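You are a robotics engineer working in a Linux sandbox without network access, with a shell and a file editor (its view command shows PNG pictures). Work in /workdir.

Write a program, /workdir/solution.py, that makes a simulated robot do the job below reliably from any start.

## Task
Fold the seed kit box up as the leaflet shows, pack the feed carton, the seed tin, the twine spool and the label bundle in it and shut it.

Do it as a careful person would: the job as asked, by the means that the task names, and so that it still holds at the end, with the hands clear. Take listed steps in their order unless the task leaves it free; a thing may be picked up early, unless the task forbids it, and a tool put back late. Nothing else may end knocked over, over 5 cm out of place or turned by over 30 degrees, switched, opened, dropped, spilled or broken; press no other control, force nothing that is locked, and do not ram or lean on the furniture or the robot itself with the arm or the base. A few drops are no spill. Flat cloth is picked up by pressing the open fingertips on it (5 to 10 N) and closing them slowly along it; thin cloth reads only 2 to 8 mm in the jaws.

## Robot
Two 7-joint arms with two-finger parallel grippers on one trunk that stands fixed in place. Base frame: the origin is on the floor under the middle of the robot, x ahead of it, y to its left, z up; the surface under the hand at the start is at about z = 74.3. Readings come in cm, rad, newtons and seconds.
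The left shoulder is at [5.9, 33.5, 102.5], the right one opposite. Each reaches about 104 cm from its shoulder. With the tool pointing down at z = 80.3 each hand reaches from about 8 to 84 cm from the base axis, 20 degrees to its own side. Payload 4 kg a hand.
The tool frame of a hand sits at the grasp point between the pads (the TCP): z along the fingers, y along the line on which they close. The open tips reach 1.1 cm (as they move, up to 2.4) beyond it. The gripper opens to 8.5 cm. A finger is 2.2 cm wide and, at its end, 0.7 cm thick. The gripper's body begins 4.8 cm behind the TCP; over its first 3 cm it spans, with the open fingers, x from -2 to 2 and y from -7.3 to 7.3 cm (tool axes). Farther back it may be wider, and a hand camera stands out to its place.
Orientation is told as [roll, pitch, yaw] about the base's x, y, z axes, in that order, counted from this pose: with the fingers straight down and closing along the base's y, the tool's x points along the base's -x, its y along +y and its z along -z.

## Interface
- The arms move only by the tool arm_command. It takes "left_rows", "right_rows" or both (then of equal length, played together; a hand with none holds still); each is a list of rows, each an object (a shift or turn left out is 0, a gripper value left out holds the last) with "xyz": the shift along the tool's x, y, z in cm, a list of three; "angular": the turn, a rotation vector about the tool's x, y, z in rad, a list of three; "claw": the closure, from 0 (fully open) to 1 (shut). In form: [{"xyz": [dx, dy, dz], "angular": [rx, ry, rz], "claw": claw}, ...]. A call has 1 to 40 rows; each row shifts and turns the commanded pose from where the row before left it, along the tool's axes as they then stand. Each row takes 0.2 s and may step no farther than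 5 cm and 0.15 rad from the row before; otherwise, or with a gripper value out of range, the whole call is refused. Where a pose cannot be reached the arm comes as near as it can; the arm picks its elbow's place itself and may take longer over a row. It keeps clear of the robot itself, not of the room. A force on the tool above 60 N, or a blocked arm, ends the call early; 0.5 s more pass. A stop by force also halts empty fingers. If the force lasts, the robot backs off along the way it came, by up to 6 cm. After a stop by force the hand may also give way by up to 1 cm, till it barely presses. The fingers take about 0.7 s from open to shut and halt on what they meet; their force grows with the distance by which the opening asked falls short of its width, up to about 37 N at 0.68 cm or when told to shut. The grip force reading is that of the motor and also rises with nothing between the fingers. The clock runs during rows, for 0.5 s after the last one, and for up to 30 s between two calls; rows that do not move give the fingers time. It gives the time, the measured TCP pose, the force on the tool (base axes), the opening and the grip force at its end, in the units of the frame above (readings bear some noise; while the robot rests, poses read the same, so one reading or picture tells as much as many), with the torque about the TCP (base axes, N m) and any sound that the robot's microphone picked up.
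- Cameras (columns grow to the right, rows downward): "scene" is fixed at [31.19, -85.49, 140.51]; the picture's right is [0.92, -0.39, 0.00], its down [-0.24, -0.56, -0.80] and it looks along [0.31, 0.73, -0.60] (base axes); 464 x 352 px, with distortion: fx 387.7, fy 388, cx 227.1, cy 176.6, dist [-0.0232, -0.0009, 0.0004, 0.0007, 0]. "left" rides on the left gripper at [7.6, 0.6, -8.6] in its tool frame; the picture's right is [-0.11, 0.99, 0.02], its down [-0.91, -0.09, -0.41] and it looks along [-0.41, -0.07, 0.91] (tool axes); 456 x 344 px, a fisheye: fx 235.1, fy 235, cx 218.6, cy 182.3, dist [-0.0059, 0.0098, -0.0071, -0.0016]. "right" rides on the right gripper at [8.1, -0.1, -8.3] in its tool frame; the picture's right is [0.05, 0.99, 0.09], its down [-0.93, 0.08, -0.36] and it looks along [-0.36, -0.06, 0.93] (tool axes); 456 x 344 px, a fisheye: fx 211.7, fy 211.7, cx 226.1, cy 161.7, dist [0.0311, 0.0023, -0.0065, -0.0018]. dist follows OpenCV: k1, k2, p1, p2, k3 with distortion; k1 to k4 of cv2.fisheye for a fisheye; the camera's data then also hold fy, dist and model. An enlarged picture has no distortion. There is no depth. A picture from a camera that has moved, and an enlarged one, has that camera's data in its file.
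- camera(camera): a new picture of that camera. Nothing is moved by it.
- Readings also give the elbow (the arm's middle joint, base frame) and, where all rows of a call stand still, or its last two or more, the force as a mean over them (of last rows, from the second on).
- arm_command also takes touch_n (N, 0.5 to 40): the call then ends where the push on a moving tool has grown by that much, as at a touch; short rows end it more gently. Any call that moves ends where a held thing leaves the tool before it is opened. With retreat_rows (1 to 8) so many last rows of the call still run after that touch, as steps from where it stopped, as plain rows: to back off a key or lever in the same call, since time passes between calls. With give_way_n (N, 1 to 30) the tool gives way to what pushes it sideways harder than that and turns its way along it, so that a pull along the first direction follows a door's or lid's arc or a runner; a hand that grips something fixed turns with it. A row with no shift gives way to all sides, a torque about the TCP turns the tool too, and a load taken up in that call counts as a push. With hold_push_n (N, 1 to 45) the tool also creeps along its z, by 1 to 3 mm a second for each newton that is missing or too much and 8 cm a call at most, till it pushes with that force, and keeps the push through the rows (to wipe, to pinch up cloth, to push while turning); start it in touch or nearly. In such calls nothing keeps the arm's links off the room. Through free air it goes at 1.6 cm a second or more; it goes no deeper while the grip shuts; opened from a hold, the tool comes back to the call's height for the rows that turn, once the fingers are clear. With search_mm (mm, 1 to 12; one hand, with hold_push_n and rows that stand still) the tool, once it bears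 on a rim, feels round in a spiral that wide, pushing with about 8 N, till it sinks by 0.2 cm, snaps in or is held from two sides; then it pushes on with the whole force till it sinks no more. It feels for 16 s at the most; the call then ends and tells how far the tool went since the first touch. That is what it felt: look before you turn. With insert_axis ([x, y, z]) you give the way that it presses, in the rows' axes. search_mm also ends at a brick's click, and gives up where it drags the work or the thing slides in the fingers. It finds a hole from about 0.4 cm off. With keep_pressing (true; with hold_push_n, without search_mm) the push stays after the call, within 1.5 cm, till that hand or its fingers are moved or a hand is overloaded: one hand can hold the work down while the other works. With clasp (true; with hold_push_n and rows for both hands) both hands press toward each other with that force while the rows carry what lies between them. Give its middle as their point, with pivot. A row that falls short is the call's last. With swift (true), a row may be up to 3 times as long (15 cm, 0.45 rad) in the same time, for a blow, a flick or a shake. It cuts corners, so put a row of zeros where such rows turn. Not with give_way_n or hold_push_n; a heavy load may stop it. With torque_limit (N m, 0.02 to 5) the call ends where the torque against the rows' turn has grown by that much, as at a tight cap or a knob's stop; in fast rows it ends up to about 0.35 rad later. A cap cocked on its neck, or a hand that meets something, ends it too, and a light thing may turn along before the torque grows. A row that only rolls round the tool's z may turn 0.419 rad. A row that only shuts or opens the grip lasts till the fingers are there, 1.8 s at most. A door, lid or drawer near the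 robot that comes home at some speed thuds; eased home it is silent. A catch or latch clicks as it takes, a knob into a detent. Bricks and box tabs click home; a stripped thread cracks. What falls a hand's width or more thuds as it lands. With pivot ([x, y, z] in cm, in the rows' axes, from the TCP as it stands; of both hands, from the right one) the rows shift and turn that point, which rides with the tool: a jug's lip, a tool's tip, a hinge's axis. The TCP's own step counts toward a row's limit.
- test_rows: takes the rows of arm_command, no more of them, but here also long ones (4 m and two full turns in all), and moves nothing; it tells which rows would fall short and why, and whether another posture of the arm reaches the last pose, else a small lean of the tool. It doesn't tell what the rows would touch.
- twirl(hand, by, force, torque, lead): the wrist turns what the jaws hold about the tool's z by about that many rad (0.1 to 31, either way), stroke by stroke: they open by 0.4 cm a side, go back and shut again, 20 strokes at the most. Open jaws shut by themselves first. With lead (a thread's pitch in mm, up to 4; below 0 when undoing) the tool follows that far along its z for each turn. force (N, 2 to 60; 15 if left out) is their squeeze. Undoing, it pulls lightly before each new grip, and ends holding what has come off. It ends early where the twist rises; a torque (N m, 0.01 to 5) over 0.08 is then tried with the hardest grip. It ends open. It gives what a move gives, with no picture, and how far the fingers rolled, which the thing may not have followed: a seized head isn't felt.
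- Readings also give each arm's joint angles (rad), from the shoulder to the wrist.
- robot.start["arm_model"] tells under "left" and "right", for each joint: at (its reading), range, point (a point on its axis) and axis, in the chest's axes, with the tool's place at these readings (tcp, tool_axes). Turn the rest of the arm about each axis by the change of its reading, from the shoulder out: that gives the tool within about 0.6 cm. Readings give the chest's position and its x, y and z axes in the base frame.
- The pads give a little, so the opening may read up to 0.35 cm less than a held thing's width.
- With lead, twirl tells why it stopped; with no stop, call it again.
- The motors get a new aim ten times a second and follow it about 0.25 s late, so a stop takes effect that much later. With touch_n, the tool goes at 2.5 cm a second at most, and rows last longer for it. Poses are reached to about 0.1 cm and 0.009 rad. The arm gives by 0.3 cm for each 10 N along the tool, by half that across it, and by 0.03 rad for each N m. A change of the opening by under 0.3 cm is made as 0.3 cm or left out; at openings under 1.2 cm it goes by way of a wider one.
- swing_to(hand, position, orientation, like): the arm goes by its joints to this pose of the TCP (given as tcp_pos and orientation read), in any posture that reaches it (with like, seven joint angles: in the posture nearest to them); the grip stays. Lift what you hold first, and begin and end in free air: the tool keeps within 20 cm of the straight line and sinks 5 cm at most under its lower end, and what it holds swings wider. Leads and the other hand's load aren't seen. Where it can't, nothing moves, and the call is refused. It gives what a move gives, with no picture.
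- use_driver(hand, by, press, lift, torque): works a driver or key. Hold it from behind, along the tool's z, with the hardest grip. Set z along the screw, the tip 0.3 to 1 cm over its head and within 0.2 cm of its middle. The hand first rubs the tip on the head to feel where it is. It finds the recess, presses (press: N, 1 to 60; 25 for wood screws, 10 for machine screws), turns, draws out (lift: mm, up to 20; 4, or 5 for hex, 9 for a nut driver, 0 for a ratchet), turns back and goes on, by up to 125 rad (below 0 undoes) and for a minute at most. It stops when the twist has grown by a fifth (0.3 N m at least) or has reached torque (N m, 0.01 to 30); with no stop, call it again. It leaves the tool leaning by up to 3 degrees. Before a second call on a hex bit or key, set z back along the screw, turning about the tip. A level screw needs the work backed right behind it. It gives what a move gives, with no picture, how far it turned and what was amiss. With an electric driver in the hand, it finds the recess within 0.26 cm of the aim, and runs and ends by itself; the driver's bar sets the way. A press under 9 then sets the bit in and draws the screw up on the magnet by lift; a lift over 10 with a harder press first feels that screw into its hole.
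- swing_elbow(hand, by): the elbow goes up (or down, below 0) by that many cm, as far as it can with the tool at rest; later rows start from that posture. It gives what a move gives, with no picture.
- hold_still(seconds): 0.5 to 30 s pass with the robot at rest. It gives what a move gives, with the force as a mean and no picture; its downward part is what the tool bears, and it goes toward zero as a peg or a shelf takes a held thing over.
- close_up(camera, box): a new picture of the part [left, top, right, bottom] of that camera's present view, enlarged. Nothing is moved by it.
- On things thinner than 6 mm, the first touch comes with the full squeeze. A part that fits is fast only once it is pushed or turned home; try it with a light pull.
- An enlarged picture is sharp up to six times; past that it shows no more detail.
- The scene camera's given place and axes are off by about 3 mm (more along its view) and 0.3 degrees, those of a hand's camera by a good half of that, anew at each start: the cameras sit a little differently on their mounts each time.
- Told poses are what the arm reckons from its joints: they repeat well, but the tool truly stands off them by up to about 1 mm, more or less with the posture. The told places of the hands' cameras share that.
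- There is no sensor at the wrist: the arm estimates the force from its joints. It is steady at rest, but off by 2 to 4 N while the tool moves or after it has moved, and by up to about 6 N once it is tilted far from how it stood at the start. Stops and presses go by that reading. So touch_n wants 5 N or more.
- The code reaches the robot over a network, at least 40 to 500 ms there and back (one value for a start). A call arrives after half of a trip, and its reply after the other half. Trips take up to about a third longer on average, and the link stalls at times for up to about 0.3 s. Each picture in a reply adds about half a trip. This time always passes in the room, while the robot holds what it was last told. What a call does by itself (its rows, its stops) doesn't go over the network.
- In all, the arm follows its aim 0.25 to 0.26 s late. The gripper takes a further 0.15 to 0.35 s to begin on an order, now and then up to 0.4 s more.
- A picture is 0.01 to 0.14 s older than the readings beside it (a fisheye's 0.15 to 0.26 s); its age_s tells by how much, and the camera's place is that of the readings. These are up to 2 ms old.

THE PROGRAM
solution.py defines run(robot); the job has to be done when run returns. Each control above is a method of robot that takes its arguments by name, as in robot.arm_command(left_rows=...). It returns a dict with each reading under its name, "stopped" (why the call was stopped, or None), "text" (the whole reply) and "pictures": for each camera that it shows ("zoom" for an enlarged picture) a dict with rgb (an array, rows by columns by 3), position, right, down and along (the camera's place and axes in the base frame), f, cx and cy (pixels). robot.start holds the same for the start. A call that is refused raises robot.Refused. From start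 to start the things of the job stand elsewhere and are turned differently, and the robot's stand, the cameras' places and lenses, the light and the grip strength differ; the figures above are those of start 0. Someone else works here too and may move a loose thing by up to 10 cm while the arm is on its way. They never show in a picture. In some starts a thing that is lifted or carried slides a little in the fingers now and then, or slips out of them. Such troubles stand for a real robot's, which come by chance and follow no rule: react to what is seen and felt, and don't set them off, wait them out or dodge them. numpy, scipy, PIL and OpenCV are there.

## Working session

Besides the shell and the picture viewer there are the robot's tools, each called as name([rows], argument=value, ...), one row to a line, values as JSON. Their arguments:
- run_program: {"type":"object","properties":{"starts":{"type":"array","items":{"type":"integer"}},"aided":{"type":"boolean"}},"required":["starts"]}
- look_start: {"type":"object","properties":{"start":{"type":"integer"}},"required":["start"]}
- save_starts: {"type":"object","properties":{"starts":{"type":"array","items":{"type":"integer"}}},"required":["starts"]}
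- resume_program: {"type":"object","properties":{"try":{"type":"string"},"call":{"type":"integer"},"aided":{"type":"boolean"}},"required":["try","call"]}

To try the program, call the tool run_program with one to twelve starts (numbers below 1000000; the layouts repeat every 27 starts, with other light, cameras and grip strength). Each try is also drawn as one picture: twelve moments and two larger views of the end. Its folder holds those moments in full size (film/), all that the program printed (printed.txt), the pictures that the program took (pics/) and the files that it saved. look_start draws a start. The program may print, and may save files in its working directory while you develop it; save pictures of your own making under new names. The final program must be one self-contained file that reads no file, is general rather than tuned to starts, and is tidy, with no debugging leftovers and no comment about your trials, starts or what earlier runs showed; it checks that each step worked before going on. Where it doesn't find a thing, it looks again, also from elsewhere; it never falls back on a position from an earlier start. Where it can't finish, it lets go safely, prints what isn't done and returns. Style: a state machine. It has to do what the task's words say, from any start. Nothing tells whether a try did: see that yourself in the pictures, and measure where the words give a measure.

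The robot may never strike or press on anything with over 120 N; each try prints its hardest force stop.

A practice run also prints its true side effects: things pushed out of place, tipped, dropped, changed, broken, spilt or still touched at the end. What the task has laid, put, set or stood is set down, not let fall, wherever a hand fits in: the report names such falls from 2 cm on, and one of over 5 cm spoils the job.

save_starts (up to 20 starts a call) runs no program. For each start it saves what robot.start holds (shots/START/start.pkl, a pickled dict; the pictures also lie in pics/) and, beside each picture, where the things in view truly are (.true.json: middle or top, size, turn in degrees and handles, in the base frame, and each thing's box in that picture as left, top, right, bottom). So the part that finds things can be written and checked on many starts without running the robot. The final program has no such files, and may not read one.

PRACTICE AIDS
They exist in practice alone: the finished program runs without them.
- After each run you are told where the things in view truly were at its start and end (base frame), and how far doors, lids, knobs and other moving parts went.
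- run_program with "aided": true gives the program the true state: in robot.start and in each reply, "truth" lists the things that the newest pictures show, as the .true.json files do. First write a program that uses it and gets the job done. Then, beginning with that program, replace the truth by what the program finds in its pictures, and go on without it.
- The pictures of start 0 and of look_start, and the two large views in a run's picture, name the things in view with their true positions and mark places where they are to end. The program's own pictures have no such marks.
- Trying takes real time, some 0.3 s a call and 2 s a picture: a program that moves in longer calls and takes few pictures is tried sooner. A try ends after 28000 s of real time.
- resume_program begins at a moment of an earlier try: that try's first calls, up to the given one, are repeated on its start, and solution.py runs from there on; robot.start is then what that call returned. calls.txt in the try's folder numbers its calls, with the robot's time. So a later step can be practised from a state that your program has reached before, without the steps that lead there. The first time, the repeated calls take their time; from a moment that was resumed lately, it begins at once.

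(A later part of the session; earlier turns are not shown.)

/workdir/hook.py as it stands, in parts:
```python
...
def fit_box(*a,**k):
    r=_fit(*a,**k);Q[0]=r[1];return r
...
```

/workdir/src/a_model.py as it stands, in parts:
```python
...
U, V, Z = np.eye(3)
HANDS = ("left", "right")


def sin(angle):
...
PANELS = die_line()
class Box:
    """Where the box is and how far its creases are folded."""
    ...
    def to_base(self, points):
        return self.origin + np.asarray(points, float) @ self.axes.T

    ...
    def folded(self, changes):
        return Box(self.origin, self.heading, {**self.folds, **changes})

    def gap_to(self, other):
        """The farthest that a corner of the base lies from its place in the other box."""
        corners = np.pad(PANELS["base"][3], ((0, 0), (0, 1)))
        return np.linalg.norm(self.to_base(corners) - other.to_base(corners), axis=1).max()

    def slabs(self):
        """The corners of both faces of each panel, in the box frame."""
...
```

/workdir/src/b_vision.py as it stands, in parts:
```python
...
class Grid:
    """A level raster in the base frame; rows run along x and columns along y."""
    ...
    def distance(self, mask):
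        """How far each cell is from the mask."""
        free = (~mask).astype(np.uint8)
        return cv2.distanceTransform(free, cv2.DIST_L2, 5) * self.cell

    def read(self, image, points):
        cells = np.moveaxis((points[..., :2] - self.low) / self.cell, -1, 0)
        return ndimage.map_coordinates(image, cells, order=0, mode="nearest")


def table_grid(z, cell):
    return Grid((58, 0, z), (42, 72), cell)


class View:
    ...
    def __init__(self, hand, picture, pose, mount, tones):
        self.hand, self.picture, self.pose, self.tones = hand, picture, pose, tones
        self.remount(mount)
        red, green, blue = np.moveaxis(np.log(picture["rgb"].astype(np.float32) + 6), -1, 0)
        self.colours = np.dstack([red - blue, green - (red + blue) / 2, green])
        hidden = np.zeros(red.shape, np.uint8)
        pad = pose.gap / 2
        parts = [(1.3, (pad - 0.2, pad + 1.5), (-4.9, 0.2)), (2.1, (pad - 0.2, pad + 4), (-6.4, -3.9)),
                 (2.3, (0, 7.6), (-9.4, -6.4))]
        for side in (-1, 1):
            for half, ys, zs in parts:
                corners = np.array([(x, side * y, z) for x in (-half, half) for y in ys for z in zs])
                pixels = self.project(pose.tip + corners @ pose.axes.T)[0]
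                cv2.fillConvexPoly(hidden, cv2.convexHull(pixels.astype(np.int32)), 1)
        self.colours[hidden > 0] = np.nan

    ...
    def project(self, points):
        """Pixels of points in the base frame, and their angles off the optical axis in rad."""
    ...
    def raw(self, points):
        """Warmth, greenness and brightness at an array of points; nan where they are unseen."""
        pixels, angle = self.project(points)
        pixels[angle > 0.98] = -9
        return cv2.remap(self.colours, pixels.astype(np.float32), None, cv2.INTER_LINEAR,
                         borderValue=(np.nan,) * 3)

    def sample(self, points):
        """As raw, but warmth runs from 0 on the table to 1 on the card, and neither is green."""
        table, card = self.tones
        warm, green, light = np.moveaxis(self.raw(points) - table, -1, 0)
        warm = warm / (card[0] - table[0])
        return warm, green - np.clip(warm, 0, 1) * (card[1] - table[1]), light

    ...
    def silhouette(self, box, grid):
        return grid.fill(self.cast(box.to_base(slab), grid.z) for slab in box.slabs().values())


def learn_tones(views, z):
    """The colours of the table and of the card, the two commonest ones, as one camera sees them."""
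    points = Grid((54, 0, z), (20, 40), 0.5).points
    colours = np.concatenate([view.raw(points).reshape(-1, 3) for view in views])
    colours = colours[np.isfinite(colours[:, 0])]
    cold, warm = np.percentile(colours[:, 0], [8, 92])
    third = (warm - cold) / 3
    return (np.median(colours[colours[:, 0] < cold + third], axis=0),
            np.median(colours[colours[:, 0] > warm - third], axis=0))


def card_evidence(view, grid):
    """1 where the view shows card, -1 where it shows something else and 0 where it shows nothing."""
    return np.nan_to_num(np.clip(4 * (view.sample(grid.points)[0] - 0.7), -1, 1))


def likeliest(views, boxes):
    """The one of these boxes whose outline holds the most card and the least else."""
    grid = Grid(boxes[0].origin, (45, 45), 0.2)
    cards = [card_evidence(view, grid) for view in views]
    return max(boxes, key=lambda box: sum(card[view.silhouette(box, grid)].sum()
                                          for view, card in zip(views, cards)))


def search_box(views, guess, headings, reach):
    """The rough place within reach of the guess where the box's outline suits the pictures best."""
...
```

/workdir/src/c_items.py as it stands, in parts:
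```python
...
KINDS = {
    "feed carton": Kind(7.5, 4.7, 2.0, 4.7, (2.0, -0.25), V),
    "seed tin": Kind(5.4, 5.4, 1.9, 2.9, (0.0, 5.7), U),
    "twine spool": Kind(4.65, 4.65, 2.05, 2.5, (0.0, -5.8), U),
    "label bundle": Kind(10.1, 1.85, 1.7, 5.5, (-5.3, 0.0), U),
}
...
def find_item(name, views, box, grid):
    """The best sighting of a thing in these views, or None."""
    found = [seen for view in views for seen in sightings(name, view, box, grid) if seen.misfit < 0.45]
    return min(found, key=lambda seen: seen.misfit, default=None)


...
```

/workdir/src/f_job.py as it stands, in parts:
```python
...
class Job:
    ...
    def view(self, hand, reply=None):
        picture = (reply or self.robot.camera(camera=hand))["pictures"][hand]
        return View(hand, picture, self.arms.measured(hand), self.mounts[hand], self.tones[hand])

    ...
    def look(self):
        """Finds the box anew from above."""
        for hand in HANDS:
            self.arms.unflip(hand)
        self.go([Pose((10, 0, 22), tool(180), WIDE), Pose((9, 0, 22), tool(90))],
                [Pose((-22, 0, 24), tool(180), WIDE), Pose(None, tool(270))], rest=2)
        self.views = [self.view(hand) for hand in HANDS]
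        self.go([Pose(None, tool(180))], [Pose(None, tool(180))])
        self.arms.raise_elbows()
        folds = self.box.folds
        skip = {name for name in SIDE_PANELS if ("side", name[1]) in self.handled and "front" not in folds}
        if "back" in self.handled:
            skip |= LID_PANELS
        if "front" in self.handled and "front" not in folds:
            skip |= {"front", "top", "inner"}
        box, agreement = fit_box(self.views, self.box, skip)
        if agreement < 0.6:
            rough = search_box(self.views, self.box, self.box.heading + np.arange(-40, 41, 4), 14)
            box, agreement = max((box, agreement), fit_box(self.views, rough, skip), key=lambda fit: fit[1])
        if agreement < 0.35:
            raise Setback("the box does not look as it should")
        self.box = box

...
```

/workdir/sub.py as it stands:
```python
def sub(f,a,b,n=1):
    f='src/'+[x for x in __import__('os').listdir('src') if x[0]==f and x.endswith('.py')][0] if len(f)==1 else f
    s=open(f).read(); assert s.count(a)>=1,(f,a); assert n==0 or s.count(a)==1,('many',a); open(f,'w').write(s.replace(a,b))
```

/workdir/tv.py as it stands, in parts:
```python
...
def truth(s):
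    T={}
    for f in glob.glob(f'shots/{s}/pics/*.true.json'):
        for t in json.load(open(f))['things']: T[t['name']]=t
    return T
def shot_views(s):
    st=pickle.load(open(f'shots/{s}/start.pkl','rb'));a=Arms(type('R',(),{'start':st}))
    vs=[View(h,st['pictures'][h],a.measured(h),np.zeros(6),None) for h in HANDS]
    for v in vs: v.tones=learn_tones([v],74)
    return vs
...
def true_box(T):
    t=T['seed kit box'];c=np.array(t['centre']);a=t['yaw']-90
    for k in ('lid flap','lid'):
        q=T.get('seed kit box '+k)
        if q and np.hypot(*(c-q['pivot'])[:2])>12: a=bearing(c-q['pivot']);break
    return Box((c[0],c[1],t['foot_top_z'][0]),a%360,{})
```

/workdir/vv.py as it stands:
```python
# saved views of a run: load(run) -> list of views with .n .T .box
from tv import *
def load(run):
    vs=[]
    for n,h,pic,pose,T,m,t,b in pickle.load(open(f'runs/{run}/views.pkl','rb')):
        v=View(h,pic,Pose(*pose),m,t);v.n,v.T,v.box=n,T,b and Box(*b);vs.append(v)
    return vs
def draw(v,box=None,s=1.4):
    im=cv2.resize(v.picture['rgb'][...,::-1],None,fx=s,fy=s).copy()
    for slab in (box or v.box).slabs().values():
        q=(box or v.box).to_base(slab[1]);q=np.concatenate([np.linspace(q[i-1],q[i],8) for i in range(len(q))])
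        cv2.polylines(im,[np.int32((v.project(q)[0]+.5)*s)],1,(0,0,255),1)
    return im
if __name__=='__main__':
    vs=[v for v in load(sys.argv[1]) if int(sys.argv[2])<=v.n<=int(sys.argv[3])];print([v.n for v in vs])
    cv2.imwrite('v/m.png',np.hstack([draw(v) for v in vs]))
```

View /workdir/v/m.png

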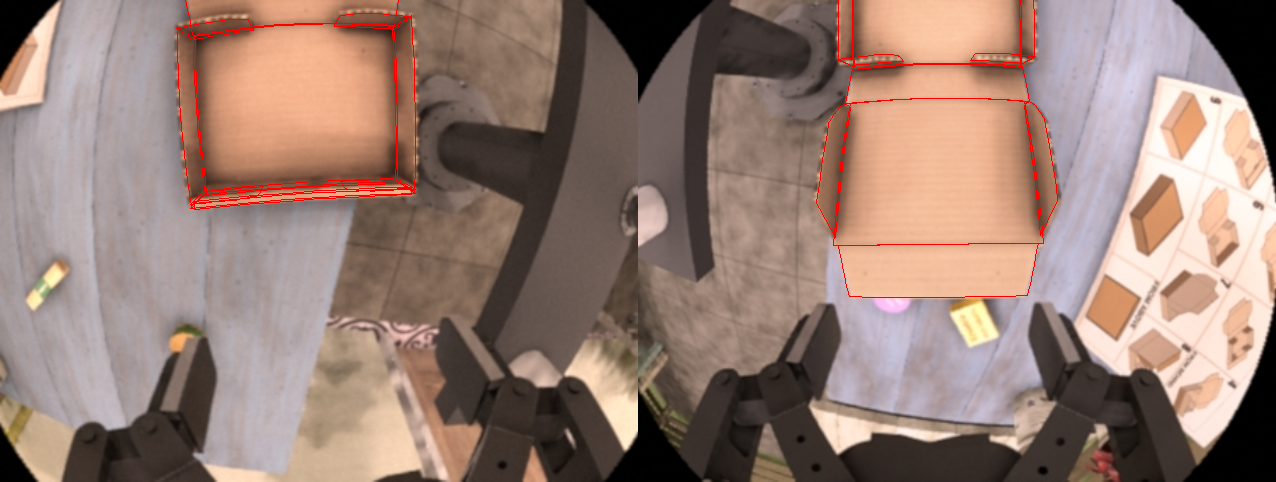

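```bash
cd /workdir && cat > t5.py <<'E'
from vv import *
def contrast(view, box, name):
    """How plainly the view shows the free edges of a panel: one score and one weight for each edge."""
    corners = box.to_base(box.slabs()[name].mean(axis=0));out=[]
    _,way,crease,outline=PANELS[name];free=np.array(outline)@way[:2]>crease+.1
    for i in range(len(corners)):
        if not(free[i] or free[i-1]): continue
        a,b=corners[i-1],corners[i]
        n=np.cross(b-a,a-view.eye);L=np.linalg.norm(n)/np.linalg.norm(a-view.eye);n/=np.linalg.norm(n)
        lines=np.linspace(a,b,12)[1:-1,None]+np.arange(-SP-.2,SP+.21,.1)[:,None]*n
        warm,_,light=view.sample(lines);c=np.dstack([warm,light])
        if not np.isfinite(c).all(): continue
        step=np.median(c[:,4:]-c[:,:-4],axis=0)
        out.append((min(1,np.linalg.norm(step,axis=1).max()/TH),L))
    return out
def score(vs,box,name):
    e=np.array([(0,2)]+[x for v in vs for x in contrast(v,box,name)]);return np.average(e[:,0],weights=e[:,1])
SP,TH=float(sys.argv[1]),float(sys.argv[2])
REST={('side',-1):86,('side',1):80,('front ear',-1):82,('front ear',1):82,('back ear',-1):90,('back ear',1):90,('wing',-1):89,('wing',1):89,'flap':58}
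res={}
for run in sorted(glob.glob('runs/049*')+glob.glob('runs/051*')):
    if run.endswith('t5'): continue
    vs=load(run[5:]);prev=None
    for a,b in zip(vs[8:],vs[9:]):
        if b.n!=a.n+1 or a.pose.tip[2]>100: continue
        box=fit_box([a,b],a.box,[k for k in PANELS if k in a.box.folds and k!='front' and k[0]!='side'])[0];new=[k for k in REST if k in box.folds and prev and k not in prev[1].folds]
        for k in new:
            for tag,(w,bx) in (('flat',prev),('up',([a,b],box))):
                A=np.linspace(0,REST[k],5);sc=np.array([score(w,bx.folded({k:t}),k) for t in A])
                old=likeliest(w,[bx.folded({k:t}) for t in (0,REST[k])]).folds[k]
                res.setdefault((k,tag),[]).append(f"{A[sc.argmax()]:.0f}/{(sc[-1]-sc[0])*10:.0f}"+('!' if (old>0)!=(tag=='up') else ''))
        prev=([a,b],box)
for k,v in res.items(): print(k,*v)
E
time python3 t5.py .4 .3
```

```text
(('side', -1), 'flat') 0/-5 0/-6 0/-6 0/-6 64/-5 0/-6 0/-5 64/-6 0/-5 0/-5 43/-6
(('side', -1), 'up') 86/6 86/3 86/6 86/6 86/4 86/6 86/6 86/6 86/6 86/6 86/6
(('side', 1), 'flat') 0/-5 0/-6 0/-5 0/-6 0/-6 0/-6 0/-5 60/-5 0/-5 0/-6 0/-5
(('side', 1), 'up') 80/6 80/5 80/6 80/2 80/5 80/5 80/5 80/6 80/5 80/6 80/6
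(('front ear', -1), 'flat') 0/-2 0/-5 0/-4 0/-5 0/-7 0/-6 0/-6 0/-6 0/-5 0/-7 0/-5
(('front ear', -1), 'up') 82/3 82/2 82/1 82/3 82/2 82/2 82/4 82/3 82/4 0/-0 82/2
(('front ear', 1), 'flat') 0/-4 0/-6 0/-4 0/-5 0/-5 0/-6 0/-5 0/-5 0/-5 0/-5 0/-5
(('front ear', 1), 'up') 82/1 82/2 82/1 82/3 82/3 82/2 82/3 82/2 82/2 82/2 82/2
(('back ear', -1), 'flat') 0/-5 0/-8 0/-5 0/-7 0/-6 0/-7 0/-8 0/-7 0/-7 0/-7 0/-7
(('back ear', -1), 'up') 90/3 90/2 90/2 90/1 90/1 90/3 90/1 90/3 90/2 90/0 90/1
(('back ear', 1), 'flat') 0/-5 0/-6 0/-6 0/-5 0/-5 0/-5 0/-5 0/-5 0/-5 0/-6 0/-6
(('back ear', 1), 'up') 0/-2 90/2 0/-1 90/1 90/2 90/0 90/2 0/-2 90/1 90/1 90/1
(('wing', -1), 'flat') 22/-6 22/-7 22/-7 22/-6 22/-6 22/-7 22/-6 22/-6 22/-7 22/-6 22/-6
(('wing', -1), 'up') 89/5 89/6 89/6 89/5 89/6 89/6 89/5 89/6 89/6 89/6 89/6
(('wing', 1), 'flat') 22/-7 0/-6 22/-7 22/-6 22/-7 22/-6 22/-6 22/-7 22/-6 22/-6 22/-6
(('wing', 1), 'up') 89/5 89/5 89/6 89/5 89/5 89/5! 89/4 89/2 89/5 89/5 89/5
('flap', 'flat') 0/-6 0/-2 0/-6 0/-7 0/-3 0/-6 0/-7 0/-6 0/-6 0/-7
('flap', 'up') 58/8 58/6 58/5 58/8 58/8 58/8 58/5 58/6 58/8 58/6
real	0m24.580s
user	0m24.668s
sys	0m0.476s
```

```bash
cd /workdir && cat > t6.py <<'E'
from vv import *
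for run in sorted(glob.glob('runs/049*')+glob.glob('runs/051*')):
    vs=load(run[5:]);st=pickle.load(open(run+'/states.pkl','rb'));edge=list(st.values())[0]['edge'];o=[]
    n=[k for k,v in st.items() if v['name']=='fold_front_ears'][0]
    for v in [v for v in vs if v.n<n][-2:]:
        g=Grid(v.box.origin,(30,36),.3);c=np.dstack(v.sample(g.points));s=v.silhouette(v.box,g);d=np.polyval(edge,g.points[...,1])-g.points[...,0]
        fl=(d>1)&(d<12)&(g.distance(s)>1);cd=g.distance(~s)>.7
        o.append(' '.join(f"{t} w{np.nanpercentile(c[m][:,0],p).round(1)} l{np.nanpercentile(c[m][:,2]-(v.tones[1][2]-v.tones[0][2]),p).round(1)}" for t,m,p in (('floor',fl,(50,90)),('card',cd,(10,50)))))
    print(run[9:],o[1])
E
python3 t6.py 2>/dev/null
```

```text
start0 floor w[0.5 0.6] l[-0.4 -0.2] card w[1. 1.] l[-0.5 -0.1]
start2 floor w[0.6 0.6] l[-0.3 -0.2] card w[1. 1.] l[-0.3 -0. ]
start5 floor w[0.4 0.5] l[-1.4 -0.3] card w[1. 1.] l[-0.3  0. ]
start7 floor w[0.6 0.7] l[-0.3 -0.1] card w[1. 1.] l[-0.5 -0. ]
start1 floor w[0.7 0.7] l[-0.4 -0.2] card w[0.7 0.8] l[-0.1  0.1]
start11 floor w[0.6 0.6] l[-0.3 -0.2] card w[1. 1.] l[-0.4 -0.1]
start12 floor w[0.7 0.8] l[-0.5 -0.3] card w[1.  1.1] l[-0.3  0.1]
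start14 floor w[0.5 0.6] l[-0.4 -0.3] card w[1. 1.] l[-0.3  0. ]
start3 floor w[0.5 0.5] l[-0.6 -0.4] card w[1. 1.] l[-0.3 -0.1]
start4 floor w[0.5 0.6] l[-0.4 -0.2] card w[1. 1.] l[-0.3 -0. ]
start6 floor w[0.6 0.6] l[-0.2 -0. ] card w[1. 1.] l[-0.3  0. ]
start9 floor w[0.6 0.7] l[-0.5 -0.3] card w[0.9 1. ] l[-0.2  0. ]
```

```bash
cd /workdir && python3 - <<'E'
from vv import *
ims=[]
for run in sorted(glob.glob('runs/049*')+glob.glob('runs/051*')):
    vs=load(run[5:]);f=[(v.picture['rgb']>=250).mean(axis=(0,1)) for v in vs];i=np.argmax([x[0] for x in f]);j=np.argmax([x[1] for x in f])
    print(run[9:],vs[i].n,f[i].round(3),vs[j].n,f[j].round(3),np.max(f,axis=0)[2].round(3))
    if run.endswith('t1'): ims+=[draw(vs[i],s=1),draw(vs[-1],s=1),draw(vs[-5],s=1)]
cv2.imwrite('v/m.png',np.hstack(ims))
E
```

```text
start0 5 [0.1  0.01 0.  ] 262 [0.03 0.01 0.  ] 0.005
start2 14 [0.2  0.01 0.07] 226 [0.09 0.06 0.04] 0.075
start5 150 [0.07 0.03 0.07] 79 [0.01 0.03 0.01] 0.07
start7 294 [0.04 0.01 0.  ] 294 [0.04 0.01 0.  ] 0.005
start1 14 [0.29 0.   0.  ] 235 [0.12 0.05 0.  ] 0.001
start11 9 [0.07 0.07 0.1 ] 9 [0.07 0.07 0.1 ] 0.161
start12 13 [0.32 0.01 0.  ] 6 [0.16 0.02 0.01] 0.01
start14 16 [0.03 0.   0.  ] 255 [0. 0. 0.] 0.001
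start3 249 [0.02 0.04 0.01] 249 [0.02 0.04 0.01] 0.011
start4 9 [0.1  0.01 0.  ] 281 [0.07 0.06 0.  ] 0.009
start6 177 [0.06 0.06 0.04] 177 [0.06 0.06 0.04] 0.036
start9 166 [0.21 0.09 0.01] 17 [0.2  0.17 0.01] 0.023
```

View /workdir/v/m.png

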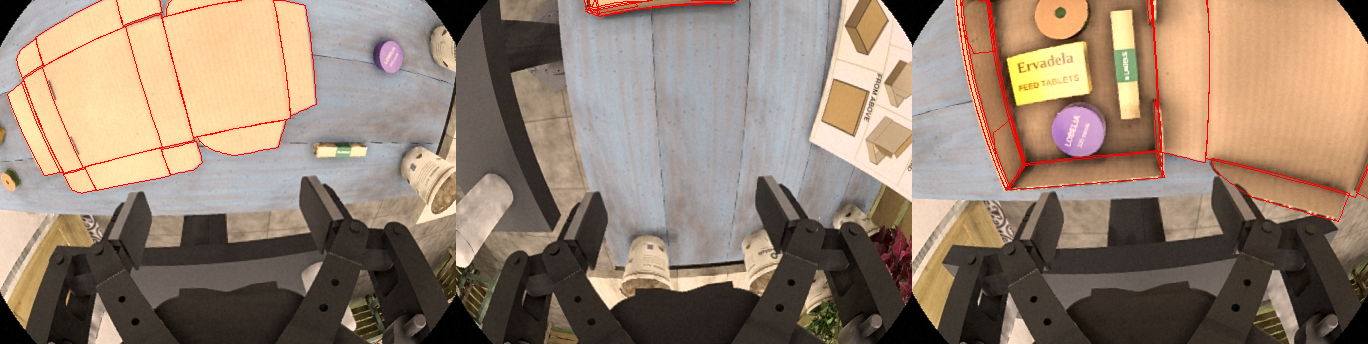

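```bash
cd /workdir && python3 - <<'E'
from sub import sub
sub('b','''        self.colours = np.dstack([red - blue''','''        burnt_out = picture["rgb"][..., 0] > 245
        red = np.maximum(red, burnt_out * (green + np.minimum(green - blue, 0.28)))
        self.colours = np.dstack([red - blue''')
sub('b','np.clip(4 * (view.sample(grid.points)[0] - 0.7), -1, 1)','np.clip(5 * (view.sample(grid.points)[0] - 0.76), -1, 1)')
sub('vv.py','''    return vs
''','''    if vs[0].n==0:
        for h in HANDS:
            t=learn_tones([v for v in vs[:6] if v.hand==h],74)
            for v in vs:
                if v.hand==h: v.tones=t
    return vs
''')
s=open('t5.py').read()
s=s[:s.index("                A=np.linspace")]+'''                g=Grid(bx.origin,(45,45),.2);num=den=0
                for v in w:
                    d=v.silhouette(bx.folded({k:REST[k]}),g)*1.-v.silhouette(bx.folded({k:0}),g);c=card_evidence(v,g);num+=(c*d).sum();den+=abs(d)[c!=0].sum()
                old=likeliest(w,[bx.folded({k:t}) for t in np.linspace(0,REST[k],4)]).folds[k]
                res.setdefault((k,tag),[]).append(f"{old:.0f}/{num/den*10:.0f}")
        prev=([a,b],box)
for k,v in res.items(): print(k,*v)
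'''
open('t7.py','w').write(s)
E
python3 t6.py 2>/dev/null; python3 t7.py 0 0;  python3 t3.py runs/044_*
```

```text
start0 floor w[0.5 0.6] l[-0.4 -0.2] card w[1. 1.] l[-0.5 -0.1]
start2 floor w[0.6 0.6] l[-0.3 -0.2] card w[1. 1.] l[-0.3 -0. ]
start5 floor w[0.4 0.5] l[-1.4 -0.3] card w[1. 1.] l[-0.3  0. ]
start7 floor w[0.6 0.7] l[-0.3 -0.1] card w[1. 1.] l[-0.5 -0. ]
start1 floor w[0.7 0.7] l[-0.4 -0.2] card w[1.2 1.3] l[-0.1  0.1]
start11 floor w[0.6 0.6] l[-0.3 -0.2] card w[1. 1.] l[-0.4 -0.1]
start12 floor w[0.7 0.8] l[-0.5 -0.3] card w[1.  1.1] l[-0.3  0.1]
start14 floor w[0.5 0.6] l[-0.4 -0.3] card w[1. 1.] l[-0.3  0. ]
start3 floor w[0.5 0.5] l[-0.6 -0.4] card w[1. 1.] l[-0.3 -0.1]
start4 floor w[0.5 0.6] l[-0.4 -0.2] card w[1. 1.] l[-0.3 -0. ]
start6 floor w[0.6 0.6] l[-0.2 -0. ] card w[1. 1.] l[-0.3  0. ]
start9 floor w[0.6 0.7] l[-0.5 -0.3] card w[1.3 1.4] l[-0.2  0. ]
(('side', -1), 'flat') 0/-8 57/-7 57/-8 0/-8 0/-8 0/-8 0/-8 0/-8 0/-8 0/-8 0/-8
(('side', -1), 'up') 86/10 86/9 86/10 86/9 86/9 86/9 86/9 86/9 86/9 86/9 86/9
(('side', 1), 'flat') 0/-9 0/-8 0/-9 0/-7 0/-9 27/-8 0/-8 0/-8 0/-8 53/-7 0/-7
(('side', 1), 'up') 80/8 80/9 80/8 80/10 80/10 80/6 80/9 80/10 80/9 80/10 80/8
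(('front ear', -1), 'flat') 0/-9 0/-6 0/-8 0/-7 0/-4 0/-6 0/-7 0/-5 0/-6 0/-4 0/-7
(('front ear', -1), 'up') 82/10 82/10 82/10 82/10 82/10 82/10 82/10 82/10 82/10 82/10 82/10
(('front ear', 1), 'flat') 0/-9 0/-8 0/-9 0/-7 0/-8 0/-10 0/-9 0/-9 0/-9 0/-7 0/-9
(('front ear', 1), 'up') 82/10 82/10 82/9 82/10 82/10 82/5 82/10 82/10 82/9 82/10 82/6
(('back ear', -1), 'flat') 0/-9 0/-9 0/-8 0/-9 0/-6 0/-9 0/-8 0/-8 0/-8 0/-7 0/-9
(('back ear', -1), 'up') 90/10 90/10 90/10 90/10 90/10 90/10 90/10 90/10 90/10 90/10 90/10
(('back ear', 1), 'flat') 0/-9 0/-8 0/-9 0/-8 0/-9 0/-10 0/-9 0/-9 0/-9 0/-7 0/-9
(('back ear', 1), 'up') 90/10 90/10 90/10 90/10 90/10 90/9 90/10 90/10 90/10 90/10 90/9
(('wing', -1), 'flat') 0/-8 0/-7 0/-7 0/-9 0/-8 0/-9 0/-8 0/-9 0/-8 0/-9 0/-9
(('wing', -1), 'up') 89/9 89/10 89/10 89/10 89/10 89/10 89/10 89/10 89/10 89/3 89/10
(('wing', 1), 'flat') 30/-9 30/-10 30/-10 0/-10 30/-10 0/-10 0/-9 0/-9 30/-10 0/-8 0/-10
(('wing', 1), 'up') 89/10 89/10 89/10 89/10 89/10 89/1 89/10 89/10 89/10 89/10 89/6
('flap', 'flat') 0/-9 19/-9 0/-9 19/-9 19/-9 19/-8 19/-9 19/-9 19/-8 0/-9
('flap', 'up') 58/8 58/9 58/9 58/9 58/7 58/10 58/9 58/9 58/9 58/9
0 survey m0.11 [-0.1 -0.1] w0.54 a1 m0.11 [-0.1 -0.1] w0.22 m0.13 [-0.  -0.1] w0.01 m0.08 [-0.1  0. ] w0.40 a0 [-0.09 38.6 ]
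0 close  m0.07 [-0.1 -0.1] w0.27 a0 m0.07 [-0.1 -0.1] w0.15 m0.02 [-0.1 -0.1] w-0.01 m0.06 [-0.  -0.1] w0.23 a0
5 survey m0.19 [0.2 0.2] w0.72 a-0 m0.04 [ 0.  -0.1] w0.20 m0.10 [-0.  -0.3] w0.08 m0.07 [0.2 0.2] w0.31 a0 [-0.08 25.5 ]
5 close  m0.10 [-0.1 -0.2] w0.26 a1 m0.07 [ 0.1 -0.1] w0.12 m0.06 [ 0.1 -0.1] w-0.05 m0.07 [-0.  -0.1] w0.25 a-0
6 survey m0.29 [-0.   0.8] w1.20 a-1 m0.22 [0.2 0. ] w0.23 m0.09 [ 0.1 -0.1] w0.02 m0.17 [0.2 0.5] w0.82 a-1 [ 0.08 31.1 ]
6 close  m0.10 [0.1 0.1] w0.25 a-0 m0.17 [ 0.  -0.1] w0.22 m0.06 [ 0.1 -0.1] w0.00 m0.12 [0.1 0.1] w0.35 a-0
7 survey m0.10 [-0.1  0.3] w0.48 a1 m0.11 [0.  0.2] w0.44 m0.06 [-0.  -0.2] w0.35 m0.15 [0.1 0.1] w0.53 a-0 [ 0.  36.9]
7 close  m0.05 [-0.1  0.1] w0.27 a-1 m0.07 [-0.1  0.1] w0.30 m0.07 [0.1 0. ] w0.10 m0.11 [0.1 0. ] w0.29 a-0
```

```bash
cd /workdir && python3 - <<'E' 2>/dev/null
from vv import *
for run in ('051_start1','051_start12','051_start9','051_start14'):
    vs=load(run)
    for h in HANDS:
        px=[]
        for v in [v for v in vs[8:24] if v.hand==h]:
            g=Grid(v.box.origin,(30,36),.3);s=v.silhouette(v.box,g);p,a=v.project(g.points[g.distance(~s)>1]);p=p.round().astype(int);ok=(a<.9)&(p>=0).all(1)&(p<(456,344)).all(1)
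            px.append(v.picture['rgb'][p[ok,1],p[ok,0]])
        px=np.concatenate(px)*1.;o=[]
        for lo in range(80,260,25):
            q=px[(px[:,1]>=lo)&(px[:,1]<lo+25)]
            if len(q)>50: m=np.median(q,0);l=np.log(m+6);o.append(f"{m.astype(int)}{l[0]-l[1]:.2f}/{l[1]-l[2]:.2f}".replace('0.','.'))
        print(run[9:],h[0],v.tones[0][:2],v.tones[1][:2],*o)
E
```

```text
1 l [-0.16  0.01] [0.37 0.03] [116  94  73].20/.24 [141 116  90].19/.24 [174 146 115].17/.23 [205 173 138].16/.22 [217 184 147].16/.22
1 r [-0.01 -0.01] [0.44 0.06] [127  96  71].27/.28 [155 118  86].26/.30 [183 140 103].26/.29 [224 174 131].25/.27 [250 196 148].24/.27 [255 213 160].18/.28 [255 238 180].07/.27
12 l [ 0.05 -0.04] [ 0.5  -0.03] [136  93  72].36/.24 [165 116  89].34/.25 [204 146 115].32/.23 [230 168 133].30/.22 [249 184 146].29/.22
12 r [-0.02 -0.07] [ 0.38 -0.02] [135  96  77].32/.21 [162 118  93].30/.23 [188 139 111].29/.21 [228 174 142].26/.20 [243 194 160].22/.19 [255 206 171].21/.18
9 l [-0.33 -0.05] [0.28 0.09] [107  95  69].11/.30 [132 118  86].11/.30 [157 142 104].10/.30 [184 168 127].09/.27 [214 198 153].08/.25 [227 214 167].06/.24 [240 233 187].03/.21
9 r [-0.22  0.02] [0.39 0.16] [113  97  58].14/.48 [139 120  73].14/.46 [164 143  88].13/.46 [189 167 105].12/.44 [215 191 125].11/.41 [237 224 152].05/.38 [255 247 169].03/.37 [255 255 180].00/.34
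14 l [-0.24 -0.03] [0.37 0.  ] [123  94  73].25/.24 [149 117  91].23/.24 [183 145 117].22/.21 [212 171 139].21/.20 [225 185 152].19/.19 [247 207 172].17/.18
14 r [-0.22  0.03] [0.34 0.06] [117  96  71].19/.28 [141 118  87].17/.29 [165 140 106].16/.27 [201 176 136].13/.25 [216 192 149].11/.24 [227 208 165].09/.22
```

```bash
cd /workdir && python3 - <<'E'
from sub import sub
sub('b','''        burnt_out = picture["rgb"][..., 0] > 245
        red = np.maximum(red, burnt_out * (green + np.minimum(green - blue, 0.28)))
        self.colours = np.dstack([red - blue,''','''        fading = np.interp(picture["rgb"][..., 1], (160, 255), (1, 0.6)).astype(np.float32)   # of highlights
        self.colours = np.dstack([(red - blue) / fading,''')
sub('b','- 0.76), -1, 1)','- 0.8), -1, 1)')
E
python3 t6.py 2>/dev/null | sed 's/ l\[[^]]*\]//g' | paste - - -; python3 t7.py 0 0;  python3 t3.py runs/044_*
```

```text
start0 floor w[0.5 0.6] card w[1. 1.]	start2 floor w[0.6 0.6] card w[1.1 1.1]	start5 floor w[0.4 0.5] card w[1.1 1.1]
start7 floor w[0.6 0.7] card w[1.  1.1]	start1 floor w[0.7 0.7] card w[1.1 1.2]	start11 floor w[0.6 0.6] card w[1.1 1.1]
start12 floor w[0.7 0.8] card w[1.2 1.3]	start14 floor w[0.5 0.6] card w[1.1 1.1]	start3 floor w[0.5 0.5] card w[1.1 1.1]
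start4 floor w[0.5 0.6] card w[1.1 1.1]	start6 floor w[0.6 0.6] card w[1. 1.]	start9 floor w[0.6 0.7] card w[1.3 1.4]
(('side', -1), 'flat') 0/-8 57/-7 57/-8 0/-8 0/-8 0/-8 0/-8 57/-8 0/-8 57/-8 0/-8
(('side', -1), 'up') 86/10 86/9 86/10 86/9 86/9 86/9 86/9 86/9 86/9 86/9 86/9
(('side', 1), 'flat') 0/-9 0/-9 0/-9 0/-7 0/-9 0/-9 0/-9 0/-8 0/-8 53/-7 0/-8
(('side', 1), 'up') 80/8 80/10 80/8 80/10 80/10 80/7 80/10 80/10 80/9 80/10 80/9
(('front ear', -1), 'flat') 0/-9 0/-6 0/-7 0/-6 0/-4 0/-5 0/-6 0/-5 0/-5 0/-4 0/-7
(('front ear', -1), 'up') 82/10 82/10 82/10 82/10 82/10 82/10 82/10 82/10 82/10 82/10 82/10
(('front ear', 1), 'flat') 0/-9 0/-8 0/-8 0/-7 0/-8 0/-9 0/-9 0/-9 0/-9 0/-7 0/-9
(('front ear', 1), 'up') 82/10 82/10 82/9 82/10 82/10 82/6 82/10 82/10 82/10 82/10 82/8
(('back ear', -1), 'flat') 0/-9 0/-8 0/-8 0/-9 0/-6 0/-9 0/-8 0/-8 0/-7 0/-7 0/-9
(('back ear', -1), 'up') 90/10 90/10 90/10 90/10 90/10 90/10 90/10 90/10 90/10 90/10 90/10
(('back ear', 1), 'flat') 0/-9 0/-8 0/-9 0/-8 0/-8 0/-10 0/-9 0/-9 0/-9 0/-7 0/-9
(('back ear', 1), 'up') 90/10 90/10 90/10 90/10 90/10 90/9 90/10 90/10 90/10 90/10 90/10
(('wing', -1), 'flat') 0/-8 0/-9 0/-6 0/-9 0/-8 0/-9 0/-9 0/-8 0/-7 0/-9 0/-9
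(('wing', -1), 'up') 89/9 89/10 89/10 89/9 89/10 89/10 89/10 89/10 89/10 89/3 89/10
(('wing', 1), 'flat') 30/-9 0/-10 30/-9 0/-9 30/-10 0/-10 0/-9 0/-9 30/-9 0/-8 0/-10
(('wing', 1), 'up') 89/10 89/10 89/10 89/10 89/10 89/3 89/10 89/10 89/10 89/10 89/7
('flap', 'flat') 0/-9 19/-9 19/-9 0/-9 19/-9 19/-8 19/-9 19/-9 19/-7 0/-9
('flap', 'up') 58/8 58/9 58/9 58/9 58/7 58/10 58/9 58/9 58/9 58/10
0 survey m0.11 [-0.1 -0.1] w0.55 a1 m0.10 [-0.1 -0.1] w0.22 m0.13 [-0.  -0.1] w0.04 m0.08 [-0.1 -0. ] w0.41 a0 [-0.09 38.6 ]
0 close  m0.07 [-0.1 -0.1] w0.27 a0 m0.07 [-0.1 -0.1] w0.15 m0.02 [-0.1 -0.1] w-0.02 m0.06 [-0.  -0.1] w0.23 a0
5 survey m0.19 [0.2 0.1] w0.73 a-0 m0.04 [ 0.  -0.1] w0.20 m0.09 [ 0.  -0.3] w0.03 m0.07 [0.1 0.1] w0.28 a-0 [-0.08 25.5 ]
5 close  m0.10 [-0.1 -0.2] w0.27 a1 m0.06 [ 0.1 -0.1] w0.15 m0.06 [ 0.1 -0.1] w-0.05 m0.07 [ 0.  -0.1] w0.24 a-0
6 survey m0.28 [-0.   0.8] w1.19 a-1 m0.22 [0.2 0. ] w0.22 m0.08 [ 0.1 -0.1] w0.01 m0.17 [0.2 0.5] w0.84 a-1 [ 0.08 31.1 ]
6 close  m0.11 [0.1 0. ] w0.25 a-0 m0.18 [ 0.1 -0.1] w0.22 m0.05 [ 0.1 -0.1] w-0.02 m0.12 [0.1 0.1] w0.35 a-0
7 survey m0.11 [-0.1  0.3] w0.50 a1 m0.11 [0.  0.2] w0.44 m0.06 [-0.  -0.2] w0.35 m0.15 [0.1 0.1] w0.52 a-0 [ 0.01 37.  ]
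7 close  m0.06 [-0.1  0.1] w0.28 a-1 m0.07 [-0.1  0.1] w0.31 m0.07 [0.1 0. ] w0.08 m0.11 [0.1 0. ] w0.30 a-0
```

```bash
cd /workdir && python3 - <<'E'
from sub import sub
s=open('src/b_vision.py').read();a=s.index('def learn_tones');b=s.index('def card_evidence')
open('src/b_vision.py','w').write(s[:a]+'''def learn_tones(views, box=None):
    """The colours of table and card as one camera sees them; with no box, the two commonest ones."""
    grid = Grid((56, 0, box.origin[2] if box else TABLE_HEIGHT), (20, 40), 0.5)
    colours = np.array([view.raw(grid.points) for view in views])
    cold, warm = np.nanpercentile(colours[..., 0], [8, 92])
    third = (warm - cold) / 3
    table, card = colours[..., 0] < cold + third, colours[..., 0] > warm - third
    if box:
        card = np.array([view.silhouette(box, grid) for view in views])
    tones = np.median(colours[table], axis=0), np.nanmedian(colours[card], axis=0)
    for view in views:
        view.tones = tones
    return tones


'''+s[b:])
sub('a','HANDS = ("left", "right")\n','HANDS = ("left", "right")\nTABLE_HEIGHT = 74                     # roughly; the survey measures it\n')
sub('g','''    for hand in HANDS:
        job.tones[hand] = learn_tones([view for view in views if view.hand == hand], 74)
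    for view in views:
        view.tones = job.tones[view.hand]
    rough = search_box(views[2:], Box((54, 0, 74), 90, {}), range(0, 360, 4), 22)
''','''    for first in (0, 1):
        learn_tones(views[first::2])
    rough = search_box(views[2:], Box((54, 0, TABLE_HEIGHT), 90, {}), range(0, 360, 4), 22)
    job.tones = {hand: learn_tones(views[first::2], rough) for first, hand in enumerate(HANDS)}
''')
sub('vv.py','v.hand==h],74)','v.hand==h],vs[6].box)')
sub('tv.py','v.hand==h],74)','v.hand==h],true_box(truth(int(d.split("start")[1])%27)))')
sub('tv.py','learn_tones([v],74)','learn_tones([v],true_box(truth(s)))')
E
python3 t6.py 2>/dev/null | sed 's/ l\[[^]]*\]//g' | paste - - -; python3 t7.py 0 0 | grep up; cat > t8.py <<'E'
# item finder + survey on all saved views of runs vs truth
from vv import *
for run in sys.argv[1:]:
    vs=load(run[5:]);tb=vs[6].box;z=tb.origin[2];o=[]
    for f in (0,1): learn_tones(vs[:6][f::2])
    r=search_box(vs[2:6],Box((54,0,74),90,{}),range(0,360,4),22)
    for f in (0,1): learn_tones(vs[:6][f::2],r)
    b,q=fit_box(vs[:6],r,free_height=True);o.append(f'gap{b.gap_to(tb):.1f} q{q:.2f}')
    for n,k in KINDS.items():
        f=find_item(n,vs[2:6],tb,table_grid(z+k.height,.2));t=f'| {f.misfit:.2f}' if f else '| NONE'
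        for v in vs[8:]:
            if v.pose.tip[2]<z+14 and n in v.T:
                m=np.array([*(v.pose.tip[:2]+(6,0)),z+k.height]);c=np.array(v.T[n]['centre'])
                if np.hypot(*(m-c)[:2])<2.5:
                    f=find_item(n,[v],v.box,Grid(m,(16,16),.08));t+=f" {f.misfit:.2f}/{np.hypot(*(f.middle-c)[:2]):.1f}/{f.width-v.T[n]['size'][1]:.1f}" if f else ' NONE'
        o.append(t.replace('0.','.'))
    print(run[14:],*o)
E
python3 t8.py runs/049* runs/051*
```

```text
start0 floor w[0.5 0.6] card w[1. 1.]	start2 floor w[0.6 0.6] card w[1.1 1.1]	start5 floor w[0.4 0.5] card w[1.1 1.1]
start7 floor w[0.6 0.7] card w[1.  1.1]	start1 floor w[0.7 0.7] card w[1.1 1.2]	start11 floor w[0.6 0.6] card w[1.1 1.1]
start12 floor w[0.7 0.8] card w[1.2 1.3]	start14 floor w[0.5 0.6] card w[1.1 1.1]	start3 floor w[0.5 0.5] card w[1.1 1.1]
start4 floor w[0.5 0.6] card w[1.1 1.1]	start6 floor w[0.6 0.6] card w[1. 1.]	start9 floor w[0.6 0.7] card w[1.3 1.4]
(('side', -1), 'up') 86/10 86/9 86/10 86/9 86/9 86/9 86/9 86/9 86/9 86/9 86/9
(('side', 1), 'up') 80/8 80/10 80/8 80/10 80/10 80/7 80/10 80/10 80/9 80/10 80/9
(('front ear', -1), 'up') 82/10 82/10 82/10 82/10 82/10 82/10 82/10 82/10 82/10 82/10 82/10
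(('front ear', 1), 'up') 82/10 82/10 82/9 82/10 82/10 82/6 82/10 82/10 82/10 82/10 82/8
(('back ear', -1), 'up') 90/10 90/10 90/10 90/10 90/10 90/10 90/10 90/10 90/10 90/10 90/10
(('back ear', 1), 'up') 90/10 90/10 90/10 90/10 90/10 90/9 90/10 90/10 90/10 90/10 90/10
(('wing', -1), 'up') 89/9 89/10 89/10 89/9 89/10 89/10 89/10 89/10 89/10 89/3 89/10
(('wing', 1), 'up') 89/10 89/10 89/10 89/10 89/10 89/3 89/10 89/10 89/10 89/10 89/7
('flap', 'up') 58/8 58/9 58/9 58/9 58/7 58/10 58/9 58/9 58/9 58/10
0 gap0.1 q0.87 | .11 .08/.2/.3 .07/.2/.3 | .11 .07/.2/.1 .07/.2/.1 .21/.2/.3 | .10 .01/.1/.0 .09/.1/.2 | .09 .07/.1/.2 .33/.1/.1
2 gap0.3 q0.65 | .23 .19/.0/.2 .07/.1/.5 | .16 .11/.2/.2 .17/.1/.3 | .04 .01/.1/-.0 .05/.1/-.3 | .06 .07/.0/.2 .07/.2/.2 .26/.0/-.0
5 gap0.0 q0.88 | .20 | .04 | .07 | .07 .05/.2/.2
7 gap0.2 q0.64 | .10 .05/.1/.2 .09/.1/.4 | .09 .04/.1/.3 .16/.1/.4 | .01 .06/.1/.1 .14/.1/-.0 .13/.0/-.1 | .15 .09/.1/.3 .12/.0/.3 .35/.1/.2
1 gap0.1 q0.78 | .17 .07/.1/.2 .10/.0/.4 | .07 .03/.1/.0 .07/.1/.2 | .08 .04/.1/-.0 .16/.1/.3 | .08 .05/.2/.2 .12/.1/.4 .32/.2/-.0
11 gap0.0 q0.70 | .10 .11/.3/.3 .14/.4/.5 | .13 .07/.1/.2 .16/.1/.2 | .11 .07/.0/-.0 .32/.1/.8 | .15 .06/.3/.1 .22/.2/.1
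12 gap0.0 q0.85 | .10 .10/.1/.3 | .13 | .02 | .13
14 gap0.0 q0.93 | .14 .10/.2/.1 .12/.1/.2 | .14 .07/.0/.0 .13/.0/.2 | .08 .11/.1/-.0 .12/.1/-.1 .06/.0/.0 | .17 .05/.1/.2 .28/.0/.1
3 gap0.1 q0.75 | .19 .14/.1/.3 .13/.1/.3 .19/.2/.5 | .26 .15/.0/.2 .28/.1/.2 | .04 .01/.1/.1 .01/.1/.0 .11/.2/.3 | .09 .06/.1/.2 .28/.0/.0
4 gap0.2 q0.81 | .05 .06/.1/.1 .06/.1/.1 .15/.1/.5 | .07 .02/.1/.2 .05/.1/.4 | .10 .05/.1/.0 .14/.1/.1 | .12 .08/.2/.2 .21/.1/.1
6 gap0.1 q0.87 | .28 .10/.1/.2 .16/.1/.5 | .24 .17/.1/.2 .15/.1/.1 .15/.1/.1 .29/.1/.2 | .09 .05/.1/.0 .07/.1/-.5 | .17 .13/.1/.3 .36/.1/.1
9 gap0.1 q0.81 | .13 .11/.1/.2 .17/.1/.4 | .21 .03/.1/.1 .07/.1/.2 | .04 .03/.1/.0 .15/.1/-.7 | .11 .09/.1/.2 .20/.1/-.0
```

```bash
cd /workdir && sed -i 's/vs\[0\].n==0/vs[0].n==1/' vv.py; python3 t6.py 2>/dev/null | sed 's/ l\[[^]]*\]//g' | paste - - - -; python3 t7.py 0 0 | grep -E "wing|ear', -1\), 'flat"; python3 t8.py runs/049*2 runs/051*{1,9,6}
```

```text
start0 floor w[0.5 0.6] card w[1. 1.]	start2 floor w[0.6 0.6] card w[1. 1.]	start5 floor w[0.4 0.5] card w[1. 1.]	start7 floor w[0.6 0.7] card w[1. 1.]
start1 floor w[0.5 0.6] card w[0.9 0.9]	start11 floor w[0.6 0.6] card w[0.9 1. ]	start12 floor w[0.6 0.7] card w[1.1 1.1]	start14 floor w[0.5 0.5] card w[1.  1.1]
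start3 floor w[0.5 0.5] card w[1. 1.]	start4 floor w[0.5 0.5] card w[1. 1.]	start6 floor w[0.5 0.6] card w[1. 1.]	start9 floor w[0.5 0.5] card w[1. 1.]
(('front ear', -1), 'flat') 0/-8 0/-5 0/-7 0/-6 0/-3 0/-5 0/-6 0/-4 0/-5 0/-3 0/-6
(('back ear', -1), 'flat') 0/-8 0/-8 0/-8 0/-8 0/-5 0/-8 0/-8 0/-7 0/-7 0/-7 0/-6
(('wing', -1), 'flat') 0/-8 0/-9 0/-6 0/-8 0/-5 0/-8 0/-8 0/-5 0/-5 0/-9 0/-8
(('wing', -1), 'up') 89/9 89/10 89/10 89/10 89/10 89/10 89/10 89/9 89/10 89/3 89/10
(('wing', 1), 'flat') 30/-9 0/-9 30/-9 0/-8 0/-8 0/-9 0/-9 0/-7 0/-6 0/-8 0/-7
(('wing', 1), 'up') 89/10 89/10 89/10 89/10 89/10 89/8 89/10 89/10 89/10 89/10 89/9
2 gap0.3 q0.65 | .23 .16/.0/.2 .07/.1/.5 | .16 .11/.2/.2 .17/.1/.3 | .04 .00/.1/-.1 .04/.1/-.2 | .06 .07/.1/.2 .07/.2/.2 .26/.0/.1
1 gap0.1 q0.78 | .17 .07/.1/.2 .10/.0/.4 | .07 .02/.1/.0 .07/.1/.2 | .08 .04/.1/-.0 .16/.1/.3 | .08 .05/.1/.1 .09/.1/.3 .30/.1/.1
11 gap0.0 q0.70 | .10 .11/.3/.3 .14/.4/.5 | .13 .08/.1/.2 .16/.1/.2 | .11 .07/.0/-.0 .32/.1/.8 | .15 .06/.3/.1 .21/.2/.2
9 gap0.1 q0.81 | .13 .12/.1/.2 .17/.1/.4 | .21 .03/.1/.1 .06/.1/.1 | .04 .02/.1/-.0 .13/.1/-.7 | .11 .05/.2/.1 .17/.1/.1
6 gap0.1 q0.87 | .28 .10/.1/.2 .16/.1/.5 | .24 .17/.1/.2 .15/.1/.1 .15/.1/.1 .29/.1/.2 | .09 .04/.1/-.0 .06/.1/-.4 | .17 .13/.1/.3 .36/.1/.1
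```

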